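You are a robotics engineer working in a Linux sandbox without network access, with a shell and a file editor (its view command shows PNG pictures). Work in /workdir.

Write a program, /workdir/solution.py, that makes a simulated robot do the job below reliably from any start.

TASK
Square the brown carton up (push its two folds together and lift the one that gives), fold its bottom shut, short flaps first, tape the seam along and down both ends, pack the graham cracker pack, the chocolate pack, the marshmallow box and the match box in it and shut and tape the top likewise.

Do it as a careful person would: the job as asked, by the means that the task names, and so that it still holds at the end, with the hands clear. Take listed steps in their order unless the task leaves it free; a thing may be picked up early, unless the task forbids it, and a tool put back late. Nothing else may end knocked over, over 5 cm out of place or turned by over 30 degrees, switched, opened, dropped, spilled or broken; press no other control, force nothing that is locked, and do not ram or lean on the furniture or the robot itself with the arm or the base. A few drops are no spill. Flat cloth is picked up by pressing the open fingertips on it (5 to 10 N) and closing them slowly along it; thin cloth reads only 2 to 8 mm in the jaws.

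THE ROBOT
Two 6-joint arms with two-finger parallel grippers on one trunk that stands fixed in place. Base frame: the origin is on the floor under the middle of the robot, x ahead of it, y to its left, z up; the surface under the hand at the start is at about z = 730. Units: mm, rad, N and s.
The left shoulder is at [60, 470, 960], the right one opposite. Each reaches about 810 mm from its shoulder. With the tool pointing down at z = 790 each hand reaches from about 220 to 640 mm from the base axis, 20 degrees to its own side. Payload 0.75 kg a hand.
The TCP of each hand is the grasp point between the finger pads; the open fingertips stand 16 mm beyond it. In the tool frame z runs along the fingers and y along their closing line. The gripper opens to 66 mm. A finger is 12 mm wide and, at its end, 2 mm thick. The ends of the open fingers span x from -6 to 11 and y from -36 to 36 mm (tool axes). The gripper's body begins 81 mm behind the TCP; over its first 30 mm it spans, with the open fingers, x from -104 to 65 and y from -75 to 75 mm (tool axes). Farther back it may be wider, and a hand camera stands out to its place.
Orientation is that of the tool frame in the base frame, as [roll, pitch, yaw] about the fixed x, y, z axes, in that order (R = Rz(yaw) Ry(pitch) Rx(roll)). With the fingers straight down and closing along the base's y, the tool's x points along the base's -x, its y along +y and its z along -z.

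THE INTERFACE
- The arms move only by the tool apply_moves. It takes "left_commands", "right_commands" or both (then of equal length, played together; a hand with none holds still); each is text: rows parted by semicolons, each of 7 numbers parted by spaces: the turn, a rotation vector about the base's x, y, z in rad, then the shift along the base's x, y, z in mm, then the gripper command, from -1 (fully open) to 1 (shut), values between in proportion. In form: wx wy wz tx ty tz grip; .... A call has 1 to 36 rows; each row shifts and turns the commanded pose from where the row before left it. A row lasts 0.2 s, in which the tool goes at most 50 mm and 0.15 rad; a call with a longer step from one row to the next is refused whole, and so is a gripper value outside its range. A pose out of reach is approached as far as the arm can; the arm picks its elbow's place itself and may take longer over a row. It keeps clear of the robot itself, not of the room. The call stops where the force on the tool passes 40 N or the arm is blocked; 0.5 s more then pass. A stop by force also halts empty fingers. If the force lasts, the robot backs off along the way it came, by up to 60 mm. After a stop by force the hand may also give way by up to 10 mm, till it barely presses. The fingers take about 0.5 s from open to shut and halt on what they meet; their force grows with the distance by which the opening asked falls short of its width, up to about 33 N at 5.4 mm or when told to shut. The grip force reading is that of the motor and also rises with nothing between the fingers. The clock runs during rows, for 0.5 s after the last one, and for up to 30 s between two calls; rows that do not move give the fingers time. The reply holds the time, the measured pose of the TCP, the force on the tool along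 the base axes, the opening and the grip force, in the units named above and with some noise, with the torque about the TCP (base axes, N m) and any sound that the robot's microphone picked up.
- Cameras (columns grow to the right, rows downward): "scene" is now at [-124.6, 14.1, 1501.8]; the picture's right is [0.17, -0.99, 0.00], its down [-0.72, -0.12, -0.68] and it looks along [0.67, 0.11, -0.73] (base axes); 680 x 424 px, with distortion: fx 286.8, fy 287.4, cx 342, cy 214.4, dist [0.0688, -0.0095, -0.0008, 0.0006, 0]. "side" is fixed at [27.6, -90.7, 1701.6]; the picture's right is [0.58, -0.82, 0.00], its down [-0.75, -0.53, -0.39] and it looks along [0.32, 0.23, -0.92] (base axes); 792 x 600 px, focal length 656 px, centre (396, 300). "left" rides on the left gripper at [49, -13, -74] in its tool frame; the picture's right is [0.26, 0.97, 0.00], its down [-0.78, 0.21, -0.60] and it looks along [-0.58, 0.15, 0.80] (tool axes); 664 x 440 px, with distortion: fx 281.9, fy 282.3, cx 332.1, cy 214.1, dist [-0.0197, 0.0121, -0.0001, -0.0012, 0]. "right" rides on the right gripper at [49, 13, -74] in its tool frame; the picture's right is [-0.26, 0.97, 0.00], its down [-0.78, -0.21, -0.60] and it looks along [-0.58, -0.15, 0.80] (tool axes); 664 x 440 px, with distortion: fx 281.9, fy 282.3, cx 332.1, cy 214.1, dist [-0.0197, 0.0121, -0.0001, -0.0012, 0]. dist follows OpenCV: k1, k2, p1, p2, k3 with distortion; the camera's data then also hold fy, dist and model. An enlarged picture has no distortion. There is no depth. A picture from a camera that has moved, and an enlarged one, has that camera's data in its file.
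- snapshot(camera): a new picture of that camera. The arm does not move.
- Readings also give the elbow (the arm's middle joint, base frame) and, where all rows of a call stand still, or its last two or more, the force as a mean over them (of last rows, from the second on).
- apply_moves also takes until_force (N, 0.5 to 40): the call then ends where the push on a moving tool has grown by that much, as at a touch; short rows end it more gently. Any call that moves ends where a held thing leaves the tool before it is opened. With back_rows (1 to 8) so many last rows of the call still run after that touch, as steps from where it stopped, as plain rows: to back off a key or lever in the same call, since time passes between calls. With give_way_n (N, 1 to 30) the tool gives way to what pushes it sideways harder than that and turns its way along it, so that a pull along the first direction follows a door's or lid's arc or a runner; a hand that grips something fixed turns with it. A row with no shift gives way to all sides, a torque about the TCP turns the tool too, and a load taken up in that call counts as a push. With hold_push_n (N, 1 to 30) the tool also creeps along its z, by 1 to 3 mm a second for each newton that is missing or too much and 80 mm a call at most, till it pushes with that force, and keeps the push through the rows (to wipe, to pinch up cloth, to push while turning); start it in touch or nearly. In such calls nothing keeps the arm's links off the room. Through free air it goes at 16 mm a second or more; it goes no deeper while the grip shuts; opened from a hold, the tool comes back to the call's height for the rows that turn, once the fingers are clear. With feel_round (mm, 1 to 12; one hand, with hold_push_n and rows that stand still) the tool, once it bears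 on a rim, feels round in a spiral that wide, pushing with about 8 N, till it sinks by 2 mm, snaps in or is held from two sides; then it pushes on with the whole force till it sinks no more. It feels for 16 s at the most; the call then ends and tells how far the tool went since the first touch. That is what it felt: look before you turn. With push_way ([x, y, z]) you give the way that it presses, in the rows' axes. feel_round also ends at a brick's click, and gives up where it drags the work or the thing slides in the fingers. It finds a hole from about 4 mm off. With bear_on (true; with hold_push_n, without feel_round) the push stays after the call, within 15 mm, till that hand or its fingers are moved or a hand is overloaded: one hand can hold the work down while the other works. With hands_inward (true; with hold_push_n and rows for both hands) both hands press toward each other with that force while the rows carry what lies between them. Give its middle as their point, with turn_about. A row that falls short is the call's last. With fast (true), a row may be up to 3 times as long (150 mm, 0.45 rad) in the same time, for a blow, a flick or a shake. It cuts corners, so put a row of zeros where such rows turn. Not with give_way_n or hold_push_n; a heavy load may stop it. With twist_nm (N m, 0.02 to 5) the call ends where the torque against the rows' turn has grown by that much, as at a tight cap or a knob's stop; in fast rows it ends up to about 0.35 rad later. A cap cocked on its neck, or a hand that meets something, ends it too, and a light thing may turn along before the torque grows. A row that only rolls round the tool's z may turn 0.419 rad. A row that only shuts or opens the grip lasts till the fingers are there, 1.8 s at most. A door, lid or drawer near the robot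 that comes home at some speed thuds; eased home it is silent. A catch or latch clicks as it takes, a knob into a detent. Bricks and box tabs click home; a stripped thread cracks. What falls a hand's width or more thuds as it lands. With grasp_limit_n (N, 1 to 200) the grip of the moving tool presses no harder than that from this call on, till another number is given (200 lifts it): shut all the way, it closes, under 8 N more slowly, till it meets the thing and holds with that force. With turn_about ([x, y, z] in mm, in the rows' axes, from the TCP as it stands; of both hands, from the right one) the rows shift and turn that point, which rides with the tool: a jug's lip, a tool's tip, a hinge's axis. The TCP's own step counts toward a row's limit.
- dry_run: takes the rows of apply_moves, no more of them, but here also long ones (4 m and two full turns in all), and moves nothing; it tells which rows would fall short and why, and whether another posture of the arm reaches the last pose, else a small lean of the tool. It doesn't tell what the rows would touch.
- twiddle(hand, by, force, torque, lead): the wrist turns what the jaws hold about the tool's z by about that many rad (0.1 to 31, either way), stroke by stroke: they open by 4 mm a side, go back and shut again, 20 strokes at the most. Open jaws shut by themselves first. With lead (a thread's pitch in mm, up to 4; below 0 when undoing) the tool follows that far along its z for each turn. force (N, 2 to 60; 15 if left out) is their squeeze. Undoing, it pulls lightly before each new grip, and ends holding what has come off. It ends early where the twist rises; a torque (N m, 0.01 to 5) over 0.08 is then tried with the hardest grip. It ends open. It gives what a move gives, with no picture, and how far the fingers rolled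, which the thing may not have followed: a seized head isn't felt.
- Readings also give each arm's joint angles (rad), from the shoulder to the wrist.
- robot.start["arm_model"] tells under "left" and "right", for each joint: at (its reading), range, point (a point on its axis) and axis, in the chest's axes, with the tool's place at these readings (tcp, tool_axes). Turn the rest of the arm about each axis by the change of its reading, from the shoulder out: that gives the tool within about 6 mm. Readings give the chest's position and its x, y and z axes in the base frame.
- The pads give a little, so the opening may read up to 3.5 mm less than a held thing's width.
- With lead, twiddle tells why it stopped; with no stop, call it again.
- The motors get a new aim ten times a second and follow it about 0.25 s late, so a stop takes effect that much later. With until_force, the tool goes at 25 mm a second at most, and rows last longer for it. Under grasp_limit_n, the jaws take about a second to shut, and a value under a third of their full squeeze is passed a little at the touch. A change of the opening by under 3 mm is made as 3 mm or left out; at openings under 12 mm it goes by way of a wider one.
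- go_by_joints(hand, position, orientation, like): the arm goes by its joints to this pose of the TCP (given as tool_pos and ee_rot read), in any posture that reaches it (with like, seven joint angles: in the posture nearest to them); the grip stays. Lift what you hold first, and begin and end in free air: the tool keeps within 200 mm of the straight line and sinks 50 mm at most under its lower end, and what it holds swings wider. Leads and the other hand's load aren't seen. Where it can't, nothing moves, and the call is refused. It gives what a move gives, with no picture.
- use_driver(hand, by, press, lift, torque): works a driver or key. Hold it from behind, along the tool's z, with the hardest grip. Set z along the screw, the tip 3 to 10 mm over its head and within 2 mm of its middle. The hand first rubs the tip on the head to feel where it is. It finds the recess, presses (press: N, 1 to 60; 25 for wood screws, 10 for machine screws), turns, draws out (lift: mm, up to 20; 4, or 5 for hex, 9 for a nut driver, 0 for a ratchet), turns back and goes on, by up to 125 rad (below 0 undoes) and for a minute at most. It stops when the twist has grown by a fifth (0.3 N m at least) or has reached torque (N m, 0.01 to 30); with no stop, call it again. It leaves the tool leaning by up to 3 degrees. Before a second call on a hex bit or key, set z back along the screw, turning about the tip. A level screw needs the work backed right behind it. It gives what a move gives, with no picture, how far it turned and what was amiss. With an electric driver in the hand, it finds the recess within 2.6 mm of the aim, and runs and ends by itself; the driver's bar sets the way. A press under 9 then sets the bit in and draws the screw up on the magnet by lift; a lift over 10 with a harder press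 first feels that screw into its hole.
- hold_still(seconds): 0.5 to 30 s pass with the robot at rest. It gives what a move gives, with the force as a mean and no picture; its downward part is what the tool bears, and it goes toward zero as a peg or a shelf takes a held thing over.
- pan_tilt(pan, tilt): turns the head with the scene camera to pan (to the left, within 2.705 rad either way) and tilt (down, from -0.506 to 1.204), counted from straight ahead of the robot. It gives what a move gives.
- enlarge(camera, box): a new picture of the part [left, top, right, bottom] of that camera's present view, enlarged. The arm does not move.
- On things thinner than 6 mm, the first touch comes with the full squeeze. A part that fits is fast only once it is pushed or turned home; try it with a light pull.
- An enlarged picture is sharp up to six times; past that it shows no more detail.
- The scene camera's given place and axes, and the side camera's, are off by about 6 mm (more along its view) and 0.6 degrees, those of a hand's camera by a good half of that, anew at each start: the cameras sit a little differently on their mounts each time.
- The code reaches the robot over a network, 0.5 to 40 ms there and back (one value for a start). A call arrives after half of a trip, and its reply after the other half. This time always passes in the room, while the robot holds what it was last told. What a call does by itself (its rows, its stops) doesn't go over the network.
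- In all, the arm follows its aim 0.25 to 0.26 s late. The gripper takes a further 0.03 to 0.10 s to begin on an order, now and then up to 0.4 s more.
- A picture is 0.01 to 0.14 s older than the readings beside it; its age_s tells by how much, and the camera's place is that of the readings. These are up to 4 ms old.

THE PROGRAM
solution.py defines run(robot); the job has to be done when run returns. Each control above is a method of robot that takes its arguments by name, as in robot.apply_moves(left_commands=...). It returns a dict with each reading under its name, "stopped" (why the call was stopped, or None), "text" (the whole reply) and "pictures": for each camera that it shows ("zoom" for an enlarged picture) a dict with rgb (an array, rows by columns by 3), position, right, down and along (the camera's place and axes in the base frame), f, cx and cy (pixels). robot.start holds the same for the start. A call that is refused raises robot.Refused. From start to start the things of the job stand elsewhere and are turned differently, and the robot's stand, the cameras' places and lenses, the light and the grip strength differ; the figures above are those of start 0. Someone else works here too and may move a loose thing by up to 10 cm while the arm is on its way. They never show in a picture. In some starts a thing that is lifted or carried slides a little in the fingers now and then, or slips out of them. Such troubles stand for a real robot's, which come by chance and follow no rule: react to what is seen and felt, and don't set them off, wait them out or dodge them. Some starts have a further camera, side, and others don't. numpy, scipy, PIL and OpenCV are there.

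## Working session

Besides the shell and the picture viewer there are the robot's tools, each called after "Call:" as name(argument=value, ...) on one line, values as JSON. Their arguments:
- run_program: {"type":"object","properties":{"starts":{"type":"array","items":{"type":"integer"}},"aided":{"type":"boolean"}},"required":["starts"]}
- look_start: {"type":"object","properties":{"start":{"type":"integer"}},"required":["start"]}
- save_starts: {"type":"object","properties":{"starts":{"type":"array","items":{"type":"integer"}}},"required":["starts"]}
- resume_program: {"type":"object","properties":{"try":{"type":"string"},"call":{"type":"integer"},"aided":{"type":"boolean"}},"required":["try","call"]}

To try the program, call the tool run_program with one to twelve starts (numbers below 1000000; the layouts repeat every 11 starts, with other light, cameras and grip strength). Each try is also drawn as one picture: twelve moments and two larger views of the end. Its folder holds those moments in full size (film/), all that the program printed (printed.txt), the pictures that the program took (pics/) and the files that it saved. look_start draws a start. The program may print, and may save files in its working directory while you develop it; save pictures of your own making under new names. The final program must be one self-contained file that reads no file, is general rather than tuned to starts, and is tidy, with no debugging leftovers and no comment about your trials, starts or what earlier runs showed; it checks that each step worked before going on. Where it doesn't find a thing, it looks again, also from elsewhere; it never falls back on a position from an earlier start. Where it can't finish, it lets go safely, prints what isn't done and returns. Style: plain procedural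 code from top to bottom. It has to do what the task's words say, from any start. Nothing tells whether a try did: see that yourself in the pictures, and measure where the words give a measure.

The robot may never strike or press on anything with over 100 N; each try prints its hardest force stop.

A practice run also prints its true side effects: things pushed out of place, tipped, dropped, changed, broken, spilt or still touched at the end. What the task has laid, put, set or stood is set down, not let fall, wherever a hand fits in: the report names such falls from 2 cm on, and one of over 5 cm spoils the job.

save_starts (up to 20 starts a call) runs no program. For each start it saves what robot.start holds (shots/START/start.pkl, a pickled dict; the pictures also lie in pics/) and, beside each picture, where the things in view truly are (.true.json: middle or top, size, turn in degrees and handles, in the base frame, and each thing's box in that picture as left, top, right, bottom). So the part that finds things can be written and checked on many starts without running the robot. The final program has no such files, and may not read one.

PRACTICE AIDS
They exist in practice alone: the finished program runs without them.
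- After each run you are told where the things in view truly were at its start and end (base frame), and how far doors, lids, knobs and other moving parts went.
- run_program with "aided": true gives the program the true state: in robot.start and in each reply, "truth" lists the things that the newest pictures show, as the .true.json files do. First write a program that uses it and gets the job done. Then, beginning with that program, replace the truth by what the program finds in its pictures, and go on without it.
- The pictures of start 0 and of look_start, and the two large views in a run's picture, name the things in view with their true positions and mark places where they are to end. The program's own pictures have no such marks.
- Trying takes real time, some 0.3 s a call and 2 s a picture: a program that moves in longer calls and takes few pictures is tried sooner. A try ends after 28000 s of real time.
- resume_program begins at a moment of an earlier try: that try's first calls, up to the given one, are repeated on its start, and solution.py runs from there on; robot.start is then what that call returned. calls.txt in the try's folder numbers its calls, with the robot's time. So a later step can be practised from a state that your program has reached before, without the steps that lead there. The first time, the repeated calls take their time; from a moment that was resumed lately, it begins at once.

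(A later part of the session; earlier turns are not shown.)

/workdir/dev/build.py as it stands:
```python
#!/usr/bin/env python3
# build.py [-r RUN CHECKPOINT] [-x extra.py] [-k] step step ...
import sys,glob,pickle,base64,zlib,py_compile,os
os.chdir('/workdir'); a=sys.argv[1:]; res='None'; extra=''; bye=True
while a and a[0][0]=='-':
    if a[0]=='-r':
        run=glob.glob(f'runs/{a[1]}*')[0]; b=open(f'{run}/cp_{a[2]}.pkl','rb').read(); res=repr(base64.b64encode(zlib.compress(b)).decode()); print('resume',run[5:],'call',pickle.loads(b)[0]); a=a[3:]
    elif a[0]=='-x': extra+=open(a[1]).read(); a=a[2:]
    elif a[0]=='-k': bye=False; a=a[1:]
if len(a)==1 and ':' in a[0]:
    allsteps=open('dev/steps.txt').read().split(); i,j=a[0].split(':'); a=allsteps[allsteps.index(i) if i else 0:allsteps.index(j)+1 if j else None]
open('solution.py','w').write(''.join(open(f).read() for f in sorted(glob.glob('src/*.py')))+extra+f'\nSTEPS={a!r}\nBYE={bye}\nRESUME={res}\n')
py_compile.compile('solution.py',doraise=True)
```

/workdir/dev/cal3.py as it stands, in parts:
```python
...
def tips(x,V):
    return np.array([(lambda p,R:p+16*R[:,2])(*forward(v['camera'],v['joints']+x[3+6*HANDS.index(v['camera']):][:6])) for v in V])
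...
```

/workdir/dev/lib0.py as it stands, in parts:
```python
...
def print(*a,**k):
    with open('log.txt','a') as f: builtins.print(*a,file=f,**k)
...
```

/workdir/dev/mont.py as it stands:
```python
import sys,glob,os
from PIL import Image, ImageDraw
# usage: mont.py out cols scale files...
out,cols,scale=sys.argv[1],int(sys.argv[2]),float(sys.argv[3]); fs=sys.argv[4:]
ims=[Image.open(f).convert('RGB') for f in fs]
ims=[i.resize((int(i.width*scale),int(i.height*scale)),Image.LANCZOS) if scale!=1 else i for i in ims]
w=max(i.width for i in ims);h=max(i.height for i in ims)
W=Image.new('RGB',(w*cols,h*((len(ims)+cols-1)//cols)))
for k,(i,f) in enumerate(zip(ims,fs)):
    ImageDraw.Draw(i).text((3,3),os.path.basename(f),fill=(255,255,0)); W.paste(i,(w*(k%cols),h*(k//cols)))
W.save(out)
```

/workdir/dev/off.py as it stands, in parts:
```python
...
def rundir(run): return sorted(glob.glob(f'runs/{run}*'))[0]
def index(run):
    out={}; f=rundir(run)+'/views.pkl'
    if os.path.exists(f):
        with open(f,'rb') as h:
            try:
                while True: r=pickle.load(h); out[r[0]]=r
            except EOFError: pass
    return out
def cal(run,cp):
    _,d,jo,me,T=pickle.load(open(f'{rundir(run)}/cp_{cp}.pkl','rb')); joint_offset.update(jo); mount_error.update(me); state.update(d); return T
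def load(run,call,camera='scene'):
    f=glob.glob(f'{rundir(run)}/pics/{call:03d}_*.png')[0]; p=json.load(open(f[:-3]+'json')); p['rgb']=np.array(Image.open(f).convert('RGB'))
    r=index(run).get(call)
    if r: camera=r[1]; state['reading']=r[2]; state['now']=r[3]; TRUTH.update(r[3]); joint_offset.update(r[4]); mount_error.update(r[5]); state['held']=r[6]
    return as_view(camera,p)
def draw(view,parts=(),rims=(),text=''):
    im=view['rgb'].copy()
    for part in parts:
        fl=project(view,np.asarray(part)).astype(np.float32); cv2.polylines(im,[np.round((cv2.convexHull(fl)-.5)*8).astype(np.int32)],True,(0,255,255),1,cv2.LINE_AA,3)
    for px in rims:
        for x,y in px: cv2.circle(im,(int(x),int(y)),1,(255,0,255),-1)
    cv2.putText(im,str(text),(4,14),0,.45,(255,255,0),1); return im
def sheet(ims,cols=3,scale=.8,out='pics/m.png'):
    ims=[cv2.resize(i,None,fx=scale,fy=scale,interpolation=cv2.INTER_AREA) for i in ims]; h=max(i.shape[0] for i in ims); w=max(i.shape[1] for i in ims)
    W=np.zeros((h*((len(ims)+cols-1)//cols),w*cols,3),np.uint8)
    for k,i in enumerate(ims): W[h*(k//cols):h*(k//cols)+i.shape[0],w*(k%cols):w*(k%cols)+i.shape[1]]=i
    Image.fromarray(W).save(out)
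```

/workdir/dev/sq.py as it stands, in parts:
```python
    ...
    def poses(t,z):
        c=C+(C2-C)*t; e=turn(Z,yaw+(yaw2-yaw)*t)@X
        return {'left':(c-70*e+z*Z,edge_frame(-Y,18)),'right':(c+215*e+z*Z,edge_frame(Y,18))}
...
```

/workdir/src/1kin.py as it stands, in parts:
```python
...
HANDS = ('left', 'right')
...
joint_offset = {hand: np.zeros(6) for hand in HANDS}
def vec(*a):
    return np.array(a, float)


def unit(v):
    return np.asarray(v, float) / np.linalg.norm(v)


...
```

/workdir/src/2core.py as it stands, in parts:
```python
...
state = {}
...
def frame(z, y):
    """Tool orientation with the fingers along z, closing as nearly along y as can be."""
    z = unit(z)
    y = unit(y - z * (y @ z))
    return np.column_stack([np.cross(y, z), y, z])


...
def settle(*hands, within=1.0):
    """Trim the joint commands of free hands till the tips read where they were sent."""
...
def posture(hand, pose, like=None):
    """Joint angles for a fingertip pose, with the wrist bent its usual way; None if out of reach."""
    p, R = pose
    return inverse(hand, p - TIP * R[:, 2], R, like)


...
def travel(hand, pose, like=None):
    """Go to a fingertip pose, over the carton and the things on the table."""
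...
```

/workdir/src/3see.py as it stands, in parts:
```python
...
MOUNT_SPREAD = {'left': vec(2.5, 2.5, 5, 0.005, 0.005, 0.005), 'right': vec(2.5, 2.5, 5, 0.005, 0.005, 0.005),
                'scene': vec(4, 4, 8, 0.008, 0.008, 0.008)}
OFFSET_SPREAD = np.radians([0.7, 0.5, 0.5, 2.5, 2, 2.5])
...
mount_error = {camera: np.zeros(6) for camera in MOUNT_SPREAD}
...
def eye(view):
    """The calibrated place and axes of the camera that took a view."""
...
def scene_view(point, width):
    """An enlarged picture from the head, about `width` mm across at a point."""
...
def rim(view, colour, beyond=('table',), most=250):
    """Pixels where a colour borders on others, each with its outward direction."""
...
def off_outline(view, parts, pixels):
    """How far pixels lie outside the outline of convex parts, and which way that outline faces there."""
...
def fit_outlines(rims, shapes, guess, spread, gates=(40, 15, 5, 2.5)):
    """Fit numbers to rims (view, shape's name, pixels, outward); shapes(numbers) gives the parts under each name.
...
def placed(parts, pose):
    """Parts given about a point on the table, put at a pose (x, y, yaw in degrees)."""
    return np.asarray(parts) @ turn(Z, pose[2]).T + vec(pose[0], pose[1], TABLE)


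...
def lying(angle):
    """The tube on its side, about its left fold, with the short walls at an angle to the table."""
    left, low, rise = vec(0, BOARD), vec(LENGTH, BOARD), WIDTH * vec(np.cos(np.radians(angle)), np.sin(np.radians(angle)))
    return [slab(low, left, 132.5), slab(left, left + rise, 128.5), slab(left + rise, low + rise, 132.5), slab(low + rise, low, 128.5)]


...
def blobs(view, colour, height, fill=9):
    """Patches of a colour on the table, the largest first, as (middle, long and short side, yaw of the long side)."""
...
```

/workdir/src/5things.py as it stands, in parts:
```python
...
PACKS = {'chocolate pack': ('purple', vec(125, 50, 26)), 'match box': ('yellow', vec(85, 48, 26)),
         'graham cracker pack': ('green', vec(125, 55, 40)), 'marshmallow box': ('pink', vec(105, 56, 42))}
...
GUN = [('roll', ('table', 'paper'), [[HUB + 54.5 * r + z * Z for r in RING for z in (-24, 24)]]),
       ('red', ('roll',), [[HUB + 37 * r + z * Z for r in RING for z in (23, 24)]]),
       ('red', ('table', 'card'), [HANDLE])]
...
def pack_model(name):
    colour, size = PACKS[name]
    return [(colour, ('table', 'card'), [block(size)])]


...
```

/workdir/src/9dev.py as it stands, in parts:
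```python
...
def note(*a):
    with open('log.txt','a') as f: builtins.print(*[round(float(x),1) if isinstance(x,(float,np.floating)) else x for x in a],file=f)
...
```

```bash
cd /workdir && cat > dev/x2.py <<'E'

def handpic():
    c=eye(state['scene'])[0]; P=vec(330,230,960); d=unit(P+vec(0,0,80)-c); z=unit(-Z+d*d[2]); R=frame(z,d)
    if posture('left',(P,R)) is None: R=frame(z,-d)
    travel('left',(P,R)); settle('left'); scene_view(P-90*z,420); note('handpic',CALLS[0])
E
python3 dev/build.py -x dev/x2.py survey make_room square handpic && python3 -W ignore dev/mock.py 0
```

```text
0 ok 91 moves 234.3 s
```

Call:
run_program(starts=[0,1,8], aided=true)

```text
start 0: the program ran to its end; ended at 149 s after 82 calls; force stops 0; side effects: none; picture: runs/084_start0/film.png
truly, at the start (base frame, mm): brown carton middle [384.0, -29.0, 732.0], turned -94.0 degrees; graham cracker pack middle [295.0, 337.0, 750.0], turned -72.0 degrees; brown carton inside top [340.0, -26.0, 813.0], turned -94.0 degrees; chocolate pack middle [383.0, 172.0, 743.0], turned -79.0 degrees; marshmallow box middle [476.0, 308.0, 751.0], turned -150.0 degrees; match box middle [539.0, 140.0, 743.0], turned 140.0 degrees; brown carton back wall middle [373.0, -188.0, 741.0], turned to 178.0 degrees (shut 90.0, open 0.0); brown carton back top flap middle [464.0, -195.0, 741.0], turned to 0.0 degrees (shut 90.0, open 0.0); brown carton left wall middle [386.0, 6.0, 738.0], turned to 2.0 degrees (shut 90.0, open 0.0); brown carton front top flap middle [475.0, -35.0, 732.0], turned to 0.0 degrees (shut 90.0, open 0.0); brown carton left top flap middle [474.0, 0.0, 738.0], turned to 0.0 degrees (shut 90.0, open 0.0); brown carton back bottom flap middle [282.0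, -182.0, 741.0], turned to 0.0 degrees (shut 90.0, open 0.0); brown carton front bottom flap middle [293.0, -23.0, 732.0], turned to 0.0 degrees (shut 90.0, open 0.0); brown carton left bottom flap middle [299.0, 12.0, 738.0], turned to 0.0 degrees (shut 90.0, open 0.0); leaflet middle [728.0, -8.0, 863.0], turned -90.0 degrees; red tape gun middle [476.0, -451.0, 759.0], turned 14.0 degrees
truly, at the end (base frame, mm): brown carton middle [384.0, -29.0, 732.0], turned -94.0 degrees; graham cracker pack middle [295.0, 337.0, 750.0], turned -72.0 degrees; brown carton inside top [340.0, -26.0, 813.0], turned -94.0 degrees; chocolate pack middle [383.0, 172.0, 743.0], turned -79.0 degrees; marshmallow box middle [476.0, 308.0, 751.0], turned -150.0 degrees; match box middle [539.0, 140.0, 743.0], turned 140.0 degrees; red tape gun middle [462.0, -466.0, 759.0], turned 54.0 degrees; brown carton right bottom flap middle [283.0, -217.0, 735.0], turned to -0.0 degrees (shut 90.0, open 0.0)
truly, parts that move: brown carton back wall turns from 90 (shut) to 0 (open) degrees: 178 at the start, 178 to 178 on the way, 178 at the end; brown carton back top flap turns from 90 (shut) to 0 (open) degrees: 0 at the start, 0 to 0 on the way, 0 at the end; brown carton left wall turns from 90 (shut) to 0 (open) degrees: 2 at the start, 2 to 2 on the way, 2 at the end; brown carton front top flap turns from 90 (shut) to 0 (open) degrees: 0 at the start, 0 to 0 on the way, 0 at the end; brown carton left top flap turns from 90 (shut) to 0 (open) degrees: 0 at the start, 0 to 0 on the way, 0 at the end; brown carton back bottom flap turns from 90 (shut) to 0 (open) degrees: 0 at the start, 0 to 0 on the way, 0 at the end; brown carton front bottom flap turns from 90 (shut) to 0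 (open) degrees: 0 at the start, 0 to 0 on the way, 0 at the end; brown carton left bottom flap turns from 90 (shut) to 0 (open) degrees: 0 at the start, 0 to 0 on the way, 0 at the end

start 1: the program ran to its end; ended at 245 s after 132 calls; force stops 0; side effects: none; picture: runs/084_start1/film.png
truly, at the start (base frame, mm): brown carton middle [377.0, 23.0, 732.0], turned -57.0 degrees; graham cracker pack middle [358.0, 307.0, 750.0], turned 100.0 degrees; brown carton inside top [339.0, -1.0, 813.0], turned -57.0 degrees; chocolate pack middle [549.0, 248.0, 743.0], turned -86.0 degrees; marshmallow box middle [448.0, 300.0, 751.0], turned -83.0 degrees; match box middle [658.0, 205.0, 743.0], turned 140.0 degrees; brown carton left bottom flap middle [284.0, 5.0, 738.0], turned to 0.0 degrees (shut 90.0, open 0.0); brown carton front bottom flap middle [300.0, -26.0, 732.0], turned to 0.0 degrees (shut 90.0, open 0.0); brown carton left wall middle [358.0, 53.0, 738.0], turned to 2.0 degrees (shut 90.0, open 0.0); brown carton back bottom flap middle [387.0, -161.0, 741.0], turned to 0.0 degrees (shut 90.0, open 0.0); brown carton back wall middle [463.0, -111.0, 741.0], turned to 178.0 degrees (shut 90.0, open 0.0); brown carton left top flap middle [431.0, 100.0, 738.0], turned to 0.0 degrees (shut 90.0, open 0.0); brown carton front top flap middle [453.0, 73.0, 732.0], turned to 0.0 degrees (shut 90.0, open 0.0); brown carton back top flap middle [540.0, -62.0, 741.0], turned to 0.0 degrees (shut 90.0, open 0.0); red tape gun middle [410.0, -370.0, 759.0], turned 13.0 degrees
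truly, at the end (base frame, mm): brown carton middle [377.0, 23.0, 732.0], turned -57.0 degrees; graham cracker pack middle [358.0, 307.0, 750.0], turned 100.0 degrees; brown carton inside top [339.0, -1.0, 813.0], turned -57.0 degrees; chocolate pack middle [549.0, 248.0, 743.0], turned -86.0 degrees; marshmallow box middle [448.0, 300.0, 751.0], turned -83.0 degrees; match box middle [658.0, 205.0, 743.0], turned 140.0 degrees; red tape gun middle [470.0, -460.0, 759.0], turned 56.0 degrees
truly, parts that move: brown carton left bottom flap turns from 90 (shut) to 0 (open) degrees: 0 at the start, 0 to 0 on the way, 0 at the end; brown carton front bottom flap turns from 90 (shut) to 0 (open) degrees: 0 at the start, 0 to 0 on the way, 0 at the end; brown carton left wall turns from 90 (shut) to 0 (open) degrees: 2 at the start, 2 to 2 on the way, 2 at the end; brown carton back bottom flap turns from 90 (shut) to 0 (open) degrees: 0 at the start, 0 to 0 on the way, 0 at the end; brown carton back wall turns from 90 (shut) to 0 (open) degrees: 178 at the start, 178 to 178 on the way, 178 at the end; brown carton left top flap turns from 90 (shut) to 0 (open) degrees: 0 at the start, 0 to 0 on the way, 0 at the end; brown carton front top flap turns from 90 (shut) to 0 (open) degrees: 0 at the start, 0 to 0 on the way, 0 at the end; brown carton back top flap turns from 90 (shut) to 0 (open) degrees: 0 at the start, 0 to 0 on the way, 0 at the end

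start 8: the program ran to its end; ended at 263 s after 154 calls; force stops 0; side effects: none; picture: runs/084_start8/film.png
truly, at the start (base frame, mm): brown carton middle [370.0, 19.0, 732.0], turned -68.0 degrees; graham cracker pack middle [284.0, 259.0, 750.0], turned -86.0 degrees; brown carton inside top [329.0, 2.0, 813.0], turned -68.0 degrees; chocolate pack middle [372.0, 323.0, 743.0], turned -87.0 degrees; marshmallow box middle [504.0, 303.0, 751.0], turned -97.0 degrees; match box middle [601.0, 321.0, 743.0], turned -47.0 degrees; brown carton left bottom flap middle [276.0, 18.0, 738.0], turned to 0.0 degrees (shut 90.0, open 0.0); brown carton front bottom flap middle [286.0, -16.0, 732.0], turned to 0.0 degrees (shut 90.0, open 0.0); brown carton left top flap middle [438.0, 85.0, 738.0], turned to 0.0 degrees (shut 90.0, open 0.0); brown carton left wall middle [357.0, 51.0, 738.0], turned to 2.0 degrees (shut 90.0, open 0.0); brown carton back bottom flap middle [347.0, -164.0, 741.0], turned to 0.0 degrees (shut 90.0, open 0.0); brown carton back wall middle [431.0, -129.0, 741.0], turned to 178.0 degrees (shut 90.0, open 0.0); brown carton front top flap middle [455.0, 54.0, 732.0], turned to 0.0 degrees (shut 90.0, open 0.0); brown carton back top flap middle [516.0, -94.0, 741.0], turned to 0.0 degrees (shut 90.0, open 0.0)
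truly, at the end (base frame, mm): brown carton middle [400.0, -51.0, 732.0], turned -87.0 degrees; graham cracker pack middle [284.0, 259.0, 750.0], turned -86.0 degrees; brown carton inside top [355.0, -53.0, 813.0], turned -87.0 degrees; chocolate pack middle [372.0, 323.0, 743.0], turned -87.0 degrees; marshmallow box middle [504.0, 303.0, 751.0], turned -97.0 degrees; match box middle [601.0, 321.0, 743.0], turned -47.0 degrees; brown carton left bottom flap middle [307.0, 65.0, 814.0], turned to 0.0 degrees (shut 90.0, open 0.0); brown carton left wall middle [394.0, 69.0, 814.0], turned to 92.5 degrees (shut 90.0, open 0.0); brown carton left top flap middle [482.0, 73.0, 814.0], turned to 0.0 degrees (shut 90.0, open 0.0); brown carton back bottom flap middle [308.0, -48.0, 895.0], turned to 0.0 degrees (shut 90.0, open 0.0); brown carton back wall middle [400.0, -44.0, 895.0], turned to 87.5 degrees (shut 90.0, open 0.0); brown carton back top flap middle [491.0, -40.0, 895.0], turned to 0.0 degrees (shut 90.0, open 0.0); brown carton front bottom flap middle [309.0, -56.0, 732.0], turned to 0.0 degrees (shut 90.0, open 0.0); red tape gun middle [469.0, -459.0, 759.0], turned 55.0 degrees; brown carton front top flap middle [491.0, -47.0, 732.0], turned to 0.0 degrees (shut 90.0, open 0.0); brown carton right bottom flap middle [318.0, -169.0, 814.0], turned to -0.0 degrees (shut 90.0, open 0.0)
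truly, parts that move: brown carton left bottom flap turns from 90 (shut) to 0 (open) degrees: 0 at the start, 0 to 0 on the way, 0 at the end; brown carton front bottom flap turns from 90 (shut) to 0 (open) degrees: 0 at the start, 0 to 0 on the way, 0 at the end; brown carton left top flap turns from 90 (shut) to 0 (open) degrees: 0 at the start, 0 to 0 on the way, 0 at the end; brown carton left wall turns from 90 (shut) to 0 (open) degrees: 2 at the start, 2 to 135 on the way, 92.5 at the end; brown carton back bottom flap turns from 90 (shut) to 0 (open) degrees: 0 at the start, 0 to 0 on the way, 0 at the end; brown carton back wall turns from 90 (shut) to 0 (open) degrees: 178 at the start, 45 to 178 on the way, 87.5 at the end; brown carton front top flap turns from 90 (shut) to 0 (open) degrees: 0 at the start, 0 to 0 on the way, 0 at the end; brown carton back top flap turns from 90 (shut) to 0 (open) degrees: 0 at the start, 0 to 0 on the way, 0 at the end
```

```bash
cd /workdir && for s in 0 1 8; do echo "--- $s"; grep -v "locate scene" runs/084_start$s/log.txt | cut -c1-175; done
```

```text
--- 0
== survey call 2 t 1.5
calibrated 21 2267 flat [396.1  90.  -94. ] offsets [-0.3  0.7 -0.3  3.   0.5 -2.7  0.6  0.4 -0.7  0.2 -1.4  0.9] scene [-2.   0.9 -6.4] [-0.  -0.4  0.2]
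== make_room call 55 t 113.8
   locate right red [ 488.4 -442.4   14.9] [0.3 0.3 0.2] 425 [86.  0.]
   locate right red [ 489.2 -442.5   14.9] [0.4 0.2 0.2] 405 [88.  0.]
   took r tip[ 434.5 -474.3  741.3] err[-1.4  1.  -1.7] F[ 3. -1.  6.] gap22
   gun [ 489.2 -442.5   14.9] ([476.0, -451.0, 759.0], 14.0, 0)
FAILED Trouble('the tape gun is not in sight') find_gun:676 < shove_gun:727 < make_room:783 < <module>:1
   T failed C[384, -29, 732] yaw-94 tilt0
--- 1
== survey call 2 t 1.5
calibrated 21 1685 flat [315.8 121.4 -57.8] offsets [ 0.4  0.1  0.4 -1.9 -2.  -8.8 -1.3 -0.2 -0.3  3.2  1.4  3.1] scene [-1.1 -1.3 -5. ] [ 0.4 -0.2  0.3]
== make_room call 99 t 206.6
   locate right red [ 410.7 -365.7   13.4] [0.4 0.3 0.2] 352 [83.  0.]
   locate right red [ 411.5 -365.3   13.5] [0.3 0.2 0.2] 309 [86.  0.]
   took r tip[ 358.1 -395.5  743.2] err[0.7 1.2 0.2] F[-3. -1.  2.] gap22
   gun [ 411.5 -365.3   13.5] ([410.0, -370.0, 759.0], 13.0, 0)
FAILED Trouble('the tape gun is not in sight') find_gun:676 < shove_gun:727 < make_room:783 < <module>:1
   T failed C[377, 23, 732] yaw-57 tilt0
--- 8
== survey call 2 t 1.5
calibrated 21 1970 flat [324.4 125.5 -67.7] offsets [-0.3  0.4 -0.6  0.2  0.8 -3.2  0.8  0.3 -0.5 -2.1  1.1 -0.9] scene [ -1.3   0.4 -11. ] [ 0.1 -0.2  0.1]
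== make_room call 54 t 113.7
   locate right red [ 414.8 -386.8   -7.4] [0.4 0.3 0.2] 451 [96.  0.]
   locate right red [ 415.1 -386.6   -7.5] [0.3 0.2 0.2] 549 [91.  0.]
   took r tip[ 356.5 -396.1  745.1] err[3.3 0.6 2.1] F[-1. -1.  0.] gap22
   gun [ 415.1 -386.6   -7.5] ([414.0, -388.0, 759.0], -8.0, 0)
   chocolate pack [370.7 321.1  92.3] ([372.0, 323.0, 743.0], -87.0, 0)
   match box [600.2 318.7 132.9] ([601.0, 321.0, 743.0], -47.0, 0)
   graham cracker pack [284.5 257.5  94. ] ([284.0, 259.0, 750.0], -86.0, 0)
   marshmallow box [503.7 300.8  81.9] ([504.0, 303.0, 751.0], -97.0, 0)
== square call 91 t 152.2
   flat [324.  124.5 -67.5] [326.9 125.6 -68.   -1.    0. ]
   on it l tip[335.7  88.5 738.3] err[-1.7 -3.7  6.3] F[-8.  7. 14.] gap0 r tip[ 447.7 -172.3  742.9] err[-0.9  3.3  6.9] F[-9. -7. 23.] gap0
   dragged l tip[389.3  19.9 738.4] err[ 4.3 -0.1  6.4] F[-4.  8.  8.] gap0 r tip[ 392.4 -263.4  743.8] err[7.4 6.6 7.8] F[4. 4. 4.] gap0
   flat [390.6  59.8 -88. ] [389.   60.8 -87.   -1.    0. ]
   table l tip[392.6  67.3 730.2] err[ 2.5 -5.4  4.2] F[ 1. -0.  3.] gap0 r tip[ 408.5 -314.2  745.4] err[ 4.9 -1.1  5.5] F[-10.  -5.  17.] gap65
   folds l tip[392.7  67.1 730.2] err[ 2.6 -5.7  4.2] F[-2.  2.  8.] gap0 r tip[ 407.2 -300.1  754.8] err[ 4.3 -4.5 -0.6] F[-5. -7.  5.] gap66
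   height 9.4 span 397.5
   24 l tip[397.4  69.  730.2] err[6.9 7.2 4.2] F[2. 7. 5.] gap0 r tip[ 413.  -287.1  808. ] err[  6.7 -13.6  -0.6] F[  0. -14.  -1.] gap66
   span -6.0
   90 l tip[394.9  73.6 731.1] err[4.6 5.9 1.7] F[ 1.  4. -0.] gap0 r tip[ 405.8 -134.1  909.1] err[ 4.1  6.  16.8] F[-6. -4. 18.] gap65
   T 90 C[401, -49, 735] yaw-86 tilt2 lw=92
[393.   65.7 -86.   92.1   2. ]
   off l tip[385.5 244.2 945. ] err[ 1.2  1.6 -1. ] F[-1. -0. -4.] gap0 r tip[ 405.8 -132.7  909.1] err[ 4.1  7.5 16.8] F[-4. -3. 18.] gap65
   T off C[401, -49, 732] yaw-86 tilt0 lw=91
[393.   65.7 -86.   91.    0. ]
   135 l tip[386.8 244.7 947.4] err[2.6 2.  1.4] F[ 1. -0. -2.] gap0 r tip[400.6 -25.3 863. ] err[2.8 2.3 8.7] F[-5. -6.  9.] gap66
   T 135 C[402, -52, 732] yaw-87 tilt0 lw=135
[396.   62.8 -87.  135.    0. ]
   tube [395.8  54.  -87.6  94.9] [1.2 3.  0.5 1.1] 113 233 true [394.   63.8 -87.   -1.    0. ]
== handpic call 148 t 254.1
handpic 153
== end call 153 t 259.6
```

```bash
cd /workdir && grep "locate scene" runs/084_start0/log.txt | head; cat > dev/t2.py <<'E'
exec(open('/workdir/dev/off.py').read())
ims=[]
for run in ('084_start0','084_start1'):
    ks=[k for k,r in index(run).items() if r[1]=='scene']; ims.append(draw(load(run,ks[-3])))
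run='084_start8'; ks=[k for k,r in index(run).items() if r[1]=='scene']; v=load(run,ks[-2]); r=rim(v,'card',('table','paper'))
ims.append(draw(v,placed(lying(92.5),(394,63.8,-87)),[r[0]])); ims.append(draw(load(run,153)))
run='084_start1'; cal(run,'survey'); jo=dict(joint_offset); me=dict(mount_error); ks=[k for k,r in index(run).items() if r[1]=='left']
for k in ks[-8::4]:
    v=load(run,k); joint_offset.update(jo); mount_error.update(me); ims.append(draw(v,placed(lying(2),(315.8,121.4,-57.8)),[rim(v,'card')[0]],k))
sheet(ims,2,1)
E
python3 -W ignore dev/t2.py
```

```text
   locate scene red [ 481.8 -446.8   15.1] [0.4 0.3 0.2] 479 [99.  0.]Traceback (most recent call last):
  File "/workdir/dev/t2.py", line 4, in <module>
    ks=[k for k,r in index(run).items() if r[1]=='scene']; ims.append(draw(load(run,ks[-3])))
                                                                           ~~~~^^^^^^^^^^^^
  File "<string>", line 19, in load
IndexError: list index out of range
```

View /workdir/pics/m.png

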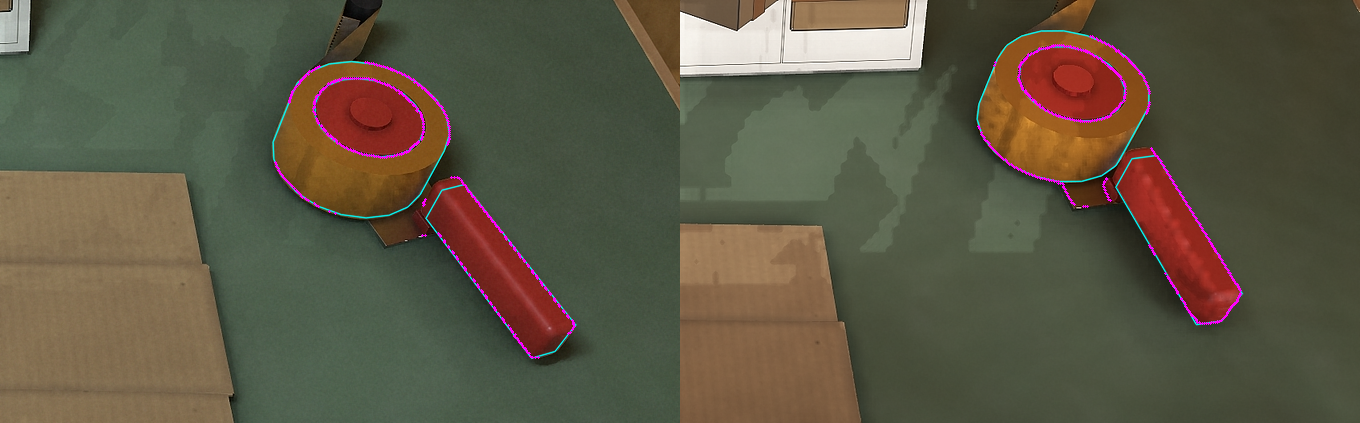

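```bash
cd /workdir && python3 - <<'E'
s=open('dev/off.py').read()
s=s.replace("""    f=glob.glob(f'{rundir(run)}/pics/{call:03d}_*.png')[0]; p=""","""    ix=index(run); fs=sorted((f for f in glob.glob(f'{rundir(run)}/pics/*.png') if '/000_' not in f),key=lambda f:int(os.path.basename(f).split('_')[0]))
    ks=[k for k,r in ix.items() if r[1]]
    f=fs[len(fs)-len(ks)+ks.index(call)] if ix else glob.glob(f'{rundir(run)}/pics/{call:03d}_*.png')[0]; p=""")
open('dev/off.py','w').write(s)
E
ls runs/084_start8/pics/*.png | wc -l; python3 -W ignore -c "
exec(open('/workdir/dev/off.py').read())
ix=index('084_start8'); print(len(ix),[(k,r[1]) for k,r in ix.items()][-8:])"; python3 -W ignore dev/t2.py
```

```text
42
38 [(91, 'scene'), (92, 'scene'), (109, 'scene'), (139, 'scene'), (141, 'scene'), (143, 'scene'), (148, 'scene'), (153, 'scene')]
```

View /workdir/pics/m.png

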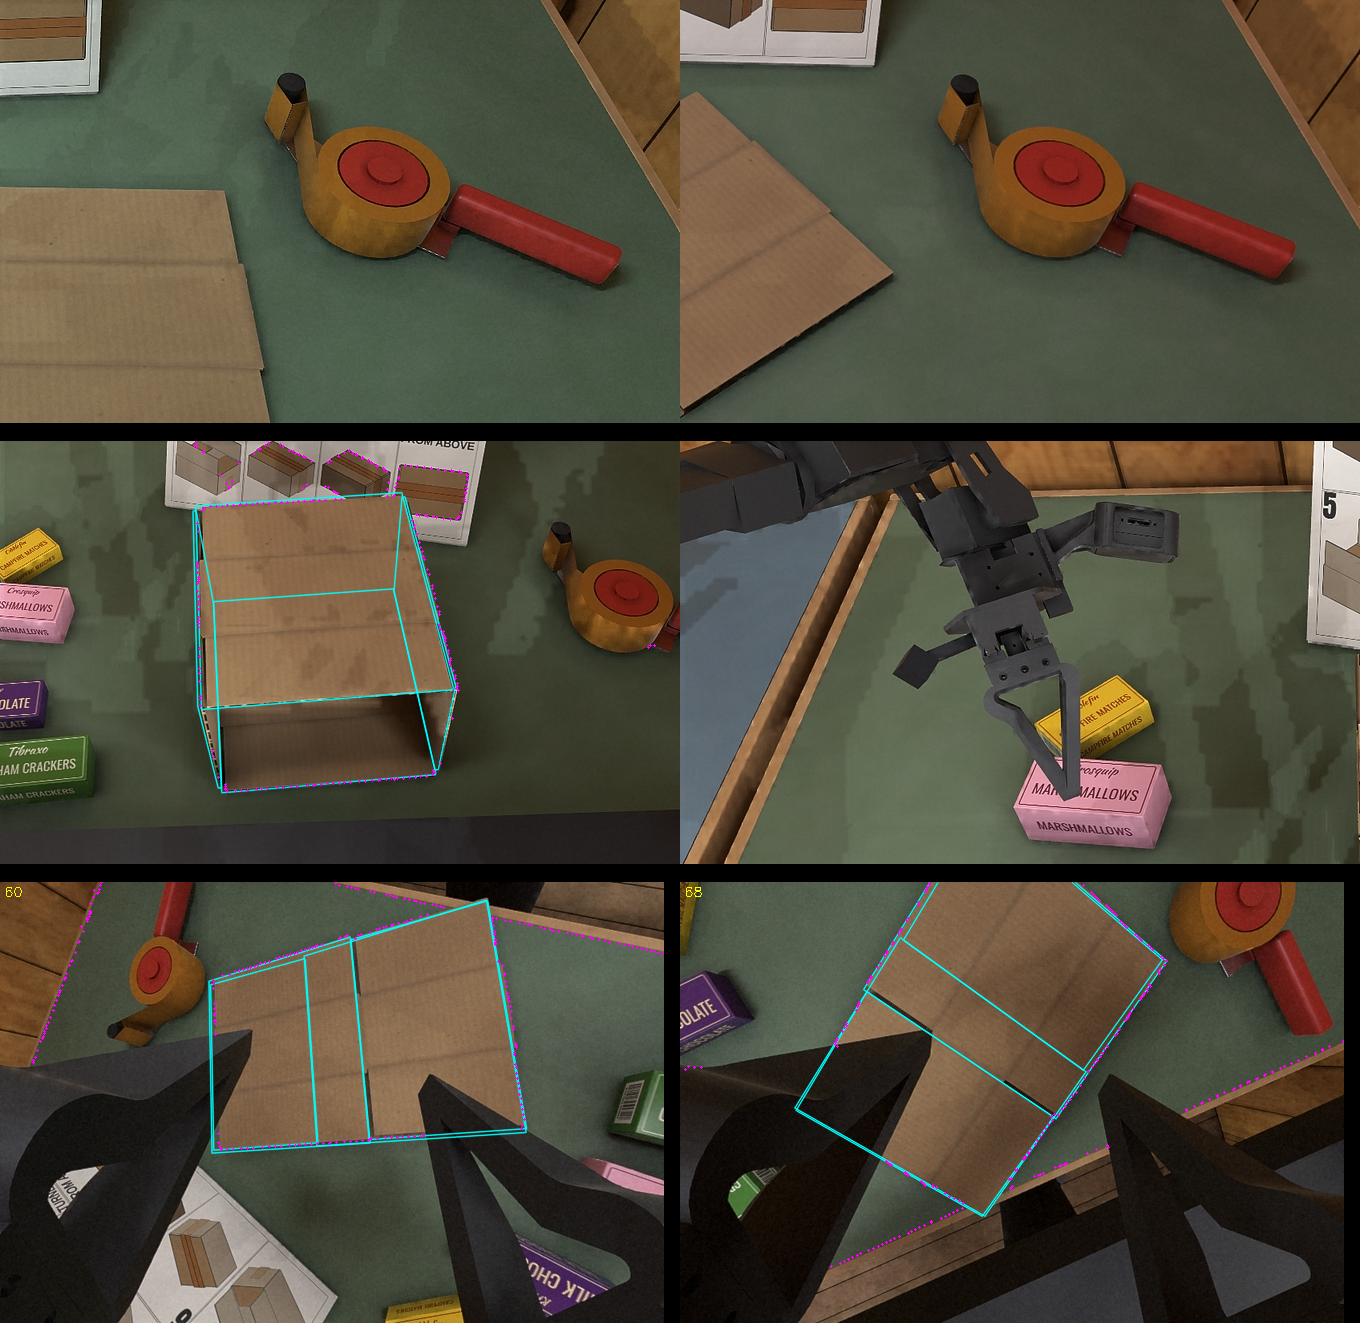

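```bash
cd /workdir && cat > dev/t2.py <<'E'
exec(open('/workdir/dev/off.py').read())
import time
ks=[k for k,r in index('084_start0').items() if r[1]=='scene']; v=load('084_start0',ks[-3]); print(blobs(v,'red',45,fill=3)[:4])
def things(run):
    T={}
    for r in index(run).values():
        for n,t in r[3].items(): T.setdefault(n,t)
    return T
def calibrate2(views, models, poses, most=120):
    names=list(models)
    def shapes(numbers):
        for k, hand in enumerate(HANDS): joint_offset[hand] = numbers[6 * k:6 + 6 * k]
        for k, camera in enumerate(MOUNT_SPREAD): mount_error[camera] = numbers[12 + 6 * k:18 + 6 * k]
        return {(n,j): placed(parts, numbers[30+3*k:33+3*k]) for k,n in enumerate(names) for j,(_,_,parts) in enumerate(models[n])}
    guess=np.r_[np.zeros(30),np.concatenate([poses[n] for n in names])]; sh=shapes(guess)
    rims=[]
    for view in views:
        for n in names:
            for j,(c,b,_) in enumerate(models[n]):
                px,out=rim(view,c,b,most=5000)
                if len(px)<20: continue
                near=np.abs(off_outline(view,sh[n,j],px)[0])<70; step=1+near.sum()//(most if n=='flat' else most//3)
                if near.sum()>20: rims.append((view,(n,j),px[near][::step],out[near][::step]))
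    spread = np.r_[OFFSET_SPREAD, OFFSET_SPREAD, np.concatenate(list(MOUNT_SPREAD.values())),np.tile([15,15,3],len(names))]
    return fit_outlines(rims, shapes, guess, spread, gates=(60, 30, 15, 8, 4, 2.5)),len(rims)
for run in ('084_start0','084_start1','084_start8'):
    ix=index(run); T=things(run); end=pickle.load(open(rundir(run)+'/cp_survey.pkl','rb'))[0]
    ks=[k for k,r in ix.items() if k<=end and r[1]][-22:]; views=[load(run,k) for k in ks]
    true={n:np.r_[T[n]['centre'][:2],T[n]['yaw']] for n in [*PACKS,'red tape gun','brown carton']}; true['flat']=np.r_[placed(-115*X,true['brown carton'])[:2],true['brown carton'][2]]
    full={'flat':[('card',('table',),lying(2))],'red tape gun':GUN,**{n:pack_model(n) for n in PACKS}}
    for names in (['flat'],list(full)):
        t=time.time(); (x,d,c),nr=calibrate2(views,{n:full[n] for n in names},{n:true[n]+vec(5,-5,1) for n in names})
        print(run,len(names),'%.0fs'%(time.time()-t),nr,c,'off',np.degrees(x[:12]),'mz',x[[14,20,26]]); print('   err',*[x[30+3*k:33+3*k]-true[n] for k,n in enumerate(names)])
E
python3 -W ignore dev/t2.py
```

```text
[(array([ 402. , -522.1]), 134.75289916992188, 86.74269104003906, 54.1623420715332), (array([ 487., -434.]), 74.0, 72.0, 180.0)]
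084_start0 1 4s 22 2234 off [-0.3  0.6 -0.2  3.   0.4 -2.8  0.8  0.4 -0.7  0.2 -1.4  0.9] mz [ 4.9  0.3 -8.6]
   err [3.4 3.7 0.1]
084_start0 6 17s 98 4450 off [-0.4  0.7 -0.3  3.   0.4 -2.8  0.8  0.3 -0.6  0.2 -1.4  1. ] mz [  4.9   0.4 -12.8]
   err [3.4 3.3 0.1] [ 5.4  3.4 -0.1] [3.9 7.1 0.5] [3.7 5.6 0.8] [2.  6.4 1.2] [3.2 6.8 0.2]
084_start1 1 5s 22 1911 off [ 0.4  0.1  0.4 -1.9 -2.  -9.  -1.2 -0.3 -0.2  3.2  1.4  3. ] mz [-5.5 -5.  -7.3]
   err [ 0.9  1.  -0.7]
084_start1 6 25s 122 4490 off [ 0.5  0.   0.5 -1.9 -2.  -8.7 -1.3 -0.2 -0.4  3.1  1.4  3. ] mz [-5.6 -6.  -7.3]
   err [ 2.3  2.1 -0.9] [-1.6  1.  -0.2] [ 6.3 -0.3 -0.6] [ 4.8 -2.9 -0.6] [4.3 0.4 0.6] [ 4.7  0.7 -0.3]
084_start8 1 5s 22 2001 off [-0.2  0.4 -0.5  0.3  0.8 -3.2  0.7  0.4 -0.6 -2.1  1.  -0.9] mz [  0.4  -0.8 -12.7]
   err [-1.6  0.7  0.3]
084_start8 6 20s 110 4596 off [-0.2  0.3 -0.5  0.2  0.8 -3.2  0.8  0.4 -0.6 -2.2  1.1 -0.8] mz [  0.1  -1.  -12.1]
   err [-1.6  0.3  0.2] [-0.4  0.2  0.1] [-1.8 -0.1  0. ] [-0.3 -2.4  1.4] [-0.3 -1.1  0.4] [-0.8 -0.7 -0.7]
```

```bash
cd /workdir
cut -c1-200 runs/064*/log.txt | head -60; grep -h "heard" runs/06[34]*/calls.txt runs/06[34]*/printed.txt | head -5
```

```text
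inhand (gun axes) roller off [  6.4 -18.2 -20.2] turn [ 1.2  4.8 -4.8]
gun [ 321.7 -213.9  961.8] [[ 0.3  0.9 -0.2]
 [ 0.  -0.2 -1. ]
 [-1.   0.3 -0.1]]
   T sideon C[376, -38, 861] yaw168 tilt90 gun[331, -228, 1112] yaw7 tilt95 fbf=90 rbf=90 bbf=90 lbf=90 lw=91
 r tip[ 460.1 -512.2  743.6] err[-0.2 -2.7 -1.4] F[-3.4  1.5  1.3] gap21.9 
   T gun down C[376, -38, 861] yaw168 tilt90 gun[475, -433, 759] yaw58 tilt0 btf=2 fbf=90 bbf=90 lw=91 rbf=90 lbf=90
 l tip[391.2 -34.8 824. ] err[14.5 11.8 -4. ] F[-1.3 18.6  1.1] gap65.6 
 r tip[ 347.6 -204.1  822.9] err[ 2.3 -9.7 -5.1] F[ -7.3 -16.6   1.7] gap64.0 
   T clamped C[376, -42, 861] yaw167 tilt90 bbf=90 fbf=90 lbf=90 rbf=90 lw=91
45 l tip[391.8 -34.5 900.4] err[15.2 13.  -4.6] F[-0.2 15.   1.7] gap65.6 
 r tip[ 347.5 -200.7  900.8] err[ 2.  -7.2 -4.2] F[ -5.  -13.1   2. ] gap64.3 
   T 45 C[373, -39, 861] yaw171 tilt90 bbf=90 fbf=90 rbf=90 lbf=90 lw=91
   ASTRAY left [410.2 -25.8 898.4] [34.3 24.3 -6.6]
90 l tip[410.2 -25.8 898.4] err[34.3 24.3 -6.6] F[11.5 18.2 -4.5] gap65.6 
 r tip[ 354.2 -199.9  906. ] err[ 8.1 -9.   1. ] F[ -0.8 -21.4   3.7] gap64.8 
   T 90 C[364, -32, 861] yaw169 tilt90 bbf=90 fbf=90 lbf=90 rbf=90 lw=91
   ASTRAY left [415.9 -20.6 896.8] [39.4 27.  -8.2]
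135 l tip[415.9 -20.6 896.8] err[39.4 27.  -8.2] F[ 8.8 20.6 -4.1] gap65.3 
 r tip[ 346.3 -200.3  898.1] err[ 0.9 -6.8 -6.9] F[ -8.6 -20.2  -2.9] gap65.9 
   T 135 C[357, -31, 861] yaw161 tilt90 bbf=90 fbf=90 lbf=90 lw=91 rbf=90
   ASTRAY left [401.4 -25.9 896.3] [24.7 20.7 -8.7]
180 l tip[401.4 -25.9 896.3] err[24.7 20.7 -8.7] F[ 0.2 23.  -0.6] gap65.3 
 r tip[ 352.6 -198.1  917.4] err[ 7.3 -3.8 12.4] F[-11.2 -20.8  17.3] gap65.9 
   T 180 C[361, -29, 865] yaw162 tilt90 bbf=90 fbf=90 lbf=90 ftf=4 lw=91 rbf=90
   STOP stopped in row 3 (right hand): the force on the tool passed its limit at 44 N (the readings are from after the stop); the commanded pose is now the measured one []
   STOP stopped in row 11 (right hand): the force on the tool passed its limit at 40 N (the readings are from after the stop); the commanded pose is now the measured one []
 l tip[406.6 -14.1 845. ] err[-0.1  0.1 -0.2] F[-1.4  0.1  0.9] gap65.6 
 r tip[ 357.  -188.4  915.8] err[ 0. -0.  0.] F[-0.5 -2.3  5.6] gap65.9 
   T down C[362, -19, 861] yaw163 tilt90 bbf=90 ftf=7 fbf=90 lbf=90 lw=91 rbf=90 btf=-6
   STOP stopped in row 9 (right hand): the force on the tool passed its limit at 41 N (the readings are from after the stop); the commanded pose is now the measured one []
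   T free C[361, -21, 861] yaw163 tilt90 fbf=90 bbf=90 lbf=90 rbf=90 lw=91
```

```bash
cd /workdir && cut -c1-130 runs/063*/log.txt | head -48; python3 dev/mont.py pics/m.png 2 0.8 $(ls runs/063*/pics/*zoom.png | tail -3) $(ls runs/064*/pics/*zoom.png | head -3| tail -1)
```

```text
   ASTRAY left [338.  -97.4 926.8] [ 1.7 -5.7 26.7]
inhand (gun axes) roller off [-0.2 11.8 -0.9] turn [ 0.1 -0.  -0.1]
inhand (gun axes) roller off [ -9.4 -15.3  -5.1] turn [-1.7 -0.7 -1.3]
  q right [0.01, -0.08, 2.17, -2.04, -0.81, 0.8]
  roller [ 520. -350.  800.] [ 0.5 -0.1 -0.9]
  roller [ 683.8 -438.1  934.2] [ 0.7 -0.3 -0.6]
  roller [ 687.3 -570.6  975.2] [ 0.6 -0.6 -0.6]
  roller [ 606.1 -598.2  923.9] [ 0.3 -0.6 -0.7]
  roller [ 524.3 -493.9  878.8] [ 0.1 -0.4 -0.9]
  roller [ 465.6 -318.3  914. ] [ 0.2 -0.  -1. ]
  q right [0.07, -0.02, 1.59, 0.73, 1.28, -1.47]
inhand (gun axes) roller off [-2.7 -1.5  1.4] turn [ 0.9 -1.9 -0. ]
free roller 19 -4 -60 pitch 85 tq 0.16 F [ 8.  3. -3.] gap 21.9 [] ([356.0, -129.0], 168.0)
press5 roller 11 -7 -61 pitch 83 tq -0.20 F [ 9.  2. -2.] gap 21.9 [] ([356.0, -129.0], 168.0)
press-5 roller 10 -4 -61 pitch 82 tq -0.47 F [10.  1. -2.] gap 21.9 [] ([356.0, -129.0], 168.0)
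press-15 roller 12 -5 -63 pitch 79 tq -0.55 F [11.  2. -2.] gap 22.1 [] ([356.0, -129.0], 168.0)
press-25 roller 9 -6 -63 pitch 77 tq -0.78 F [11.  2. -3.] gap 22.7 [] ([356.0, -129.0], 168.0)
up roller 10 -5 -56 pitch 76 tq -0.79 F [ 5. -1. -8.] gap 23.0 [] ([356.0, -129.0], 168.0)
up roller 10 -2 -49 pitch 76 tq -0.75 F [ 5. -1. -8.] gap 23.0 ['rip'] ([356.0, -129.0], 168.0)
up roller 10 -2 -42 pitch 76 tq -0.81 F [ 4. -1. -7.] gap 23.0 [] ([356.0, -129.0], 168.0)
up roller 10 -2 -34 pitch 76 tq -0.73 F [ 4. -0. -7.] gap 23.0 ['rip'] ([356.0, -129.0], 168.0)
up roller 10 -2 -26 pitch 76 tq -0.68 F [ 4. -1. -8.] gap 23.0 [] ([356.0, -129.0], 168.0)
up roller 10 -2 -18 pitch 76 tq -0.68 F [ 3. -1. -7.] gap 23.0 [] ([356.0, -129.0], 168.0)
up roller 11 -1 -8 pitch 76 tq -0.66 F [-2. -3. -8.] gap 23.0 [] ([356.0, -129.0], 168.0)
inhand (gun axes) roller off [ 0.4  2.2 -4.7] turn [0.6 0.1 1.2]
above roller -5 7 19 pitch 79 tq 0.25 F [ 0.  1. -7.] gap 21.9 [] ([356.0, -129.0], 168.0)
down roller -9 4 12 pitch 79 tq 0.16 F [6. 3. 4.] gap 21.9 ['rip'] ([356.0, -129.0], 168.0)
top roller -65 3 11 pitch 79 tq 0.02 F [6. 2. 5.] gap 21.6 ['rip, rip'] ([356.0, -129.0], 168.0)
left off roller -67 3 12 pitch 79 tq 0.02 F [4. 2. 3.] gap 21.6 [] ([358.0, -124.0], 168.0)
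top2 roller -229 5 12 pitch 64 tq -0.15 F [1. 2. 3.] gap 21.9 ['rip, rip'] ([356.0, -121.0], 168.0)
inhand (gun axes) roller off [-12.   -6.8 -15.9] turn [ 0.3  2.5 -0.7]
   ASTRAY left [ 393.  -136.1  934.6] [ 1.7 -7.3 42.1]
free roller -258 0 -5 pitch 22 tq 0.48 F [ 0.  1. -3.] gap 21.6 [] ([359.0, -120.0], 168.0)
pressed roller -251 4 -12 pitch 25 tq 0.63 F [-6.  5. -5.] gap 21.9 [] ([359.0, -120.0], 168.0)
pressed roller -251 2 -25 pitch 29 tq 0.80 F [-7.  5. -5.] gap 23.0 [] ([359.0, -120.0], 168.0)
pressed roller -251 3 -30 pitch 31 tq 1.09 F [-9.  7. -5.] gap 23.5 ['rip'] ([359.0, -120.0], 168.0)
down roller -251 4 -41 pitch 32 tq 1.08 F [-8.  2. -2.] gap 23.8 [] ([359.0, -120.0], 168.0)
down roller -250 3 -48 pitch 31 tq 1.11 F [-7.  2. -2.] gap 23.8 ['rip'] ([359.0, -120.0], 168.0)
down roller -250 3 -56 pitch 31 tq 1.08 F [-7.  2. -1.] gap 23.8 [] ([359.0, -120.0], 168.0)
down roller -251 3 -65 pitch 32 tq 0.97 F [-7.  2. -1.] gap 23.8 [] ([359.0, -120.0], 168.0)
down roller -251 1 -74 pitch 32 tq 0.99 F [-7.  2. -2.] gap 23.8 [] ([359.0, -120.0], 168.0)
down roller -251 2 -82 pitch 32 tq 0.94 F [-6.  1. -1.] gap 23.8 [] ([359.0, -120.0], 168.0)
down roller -251 3 -91 pitch 32 tq 1.09 F [-9.  2. -2.] gap 23.8 [] ([359.0, -120.0], 168.0)
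off roller -282 -5 -27 pitch 43 tq 0.25 F [-1. -1. -8.] gap 23.8 [] ([359.0, -120.0], 168.0)
away roller -281 -127 42 pitch 67 tq 0.23 F [-2.  3. -1.] gap 23.5 ['snap'] ([359.0, -120.0], 168.0)
```

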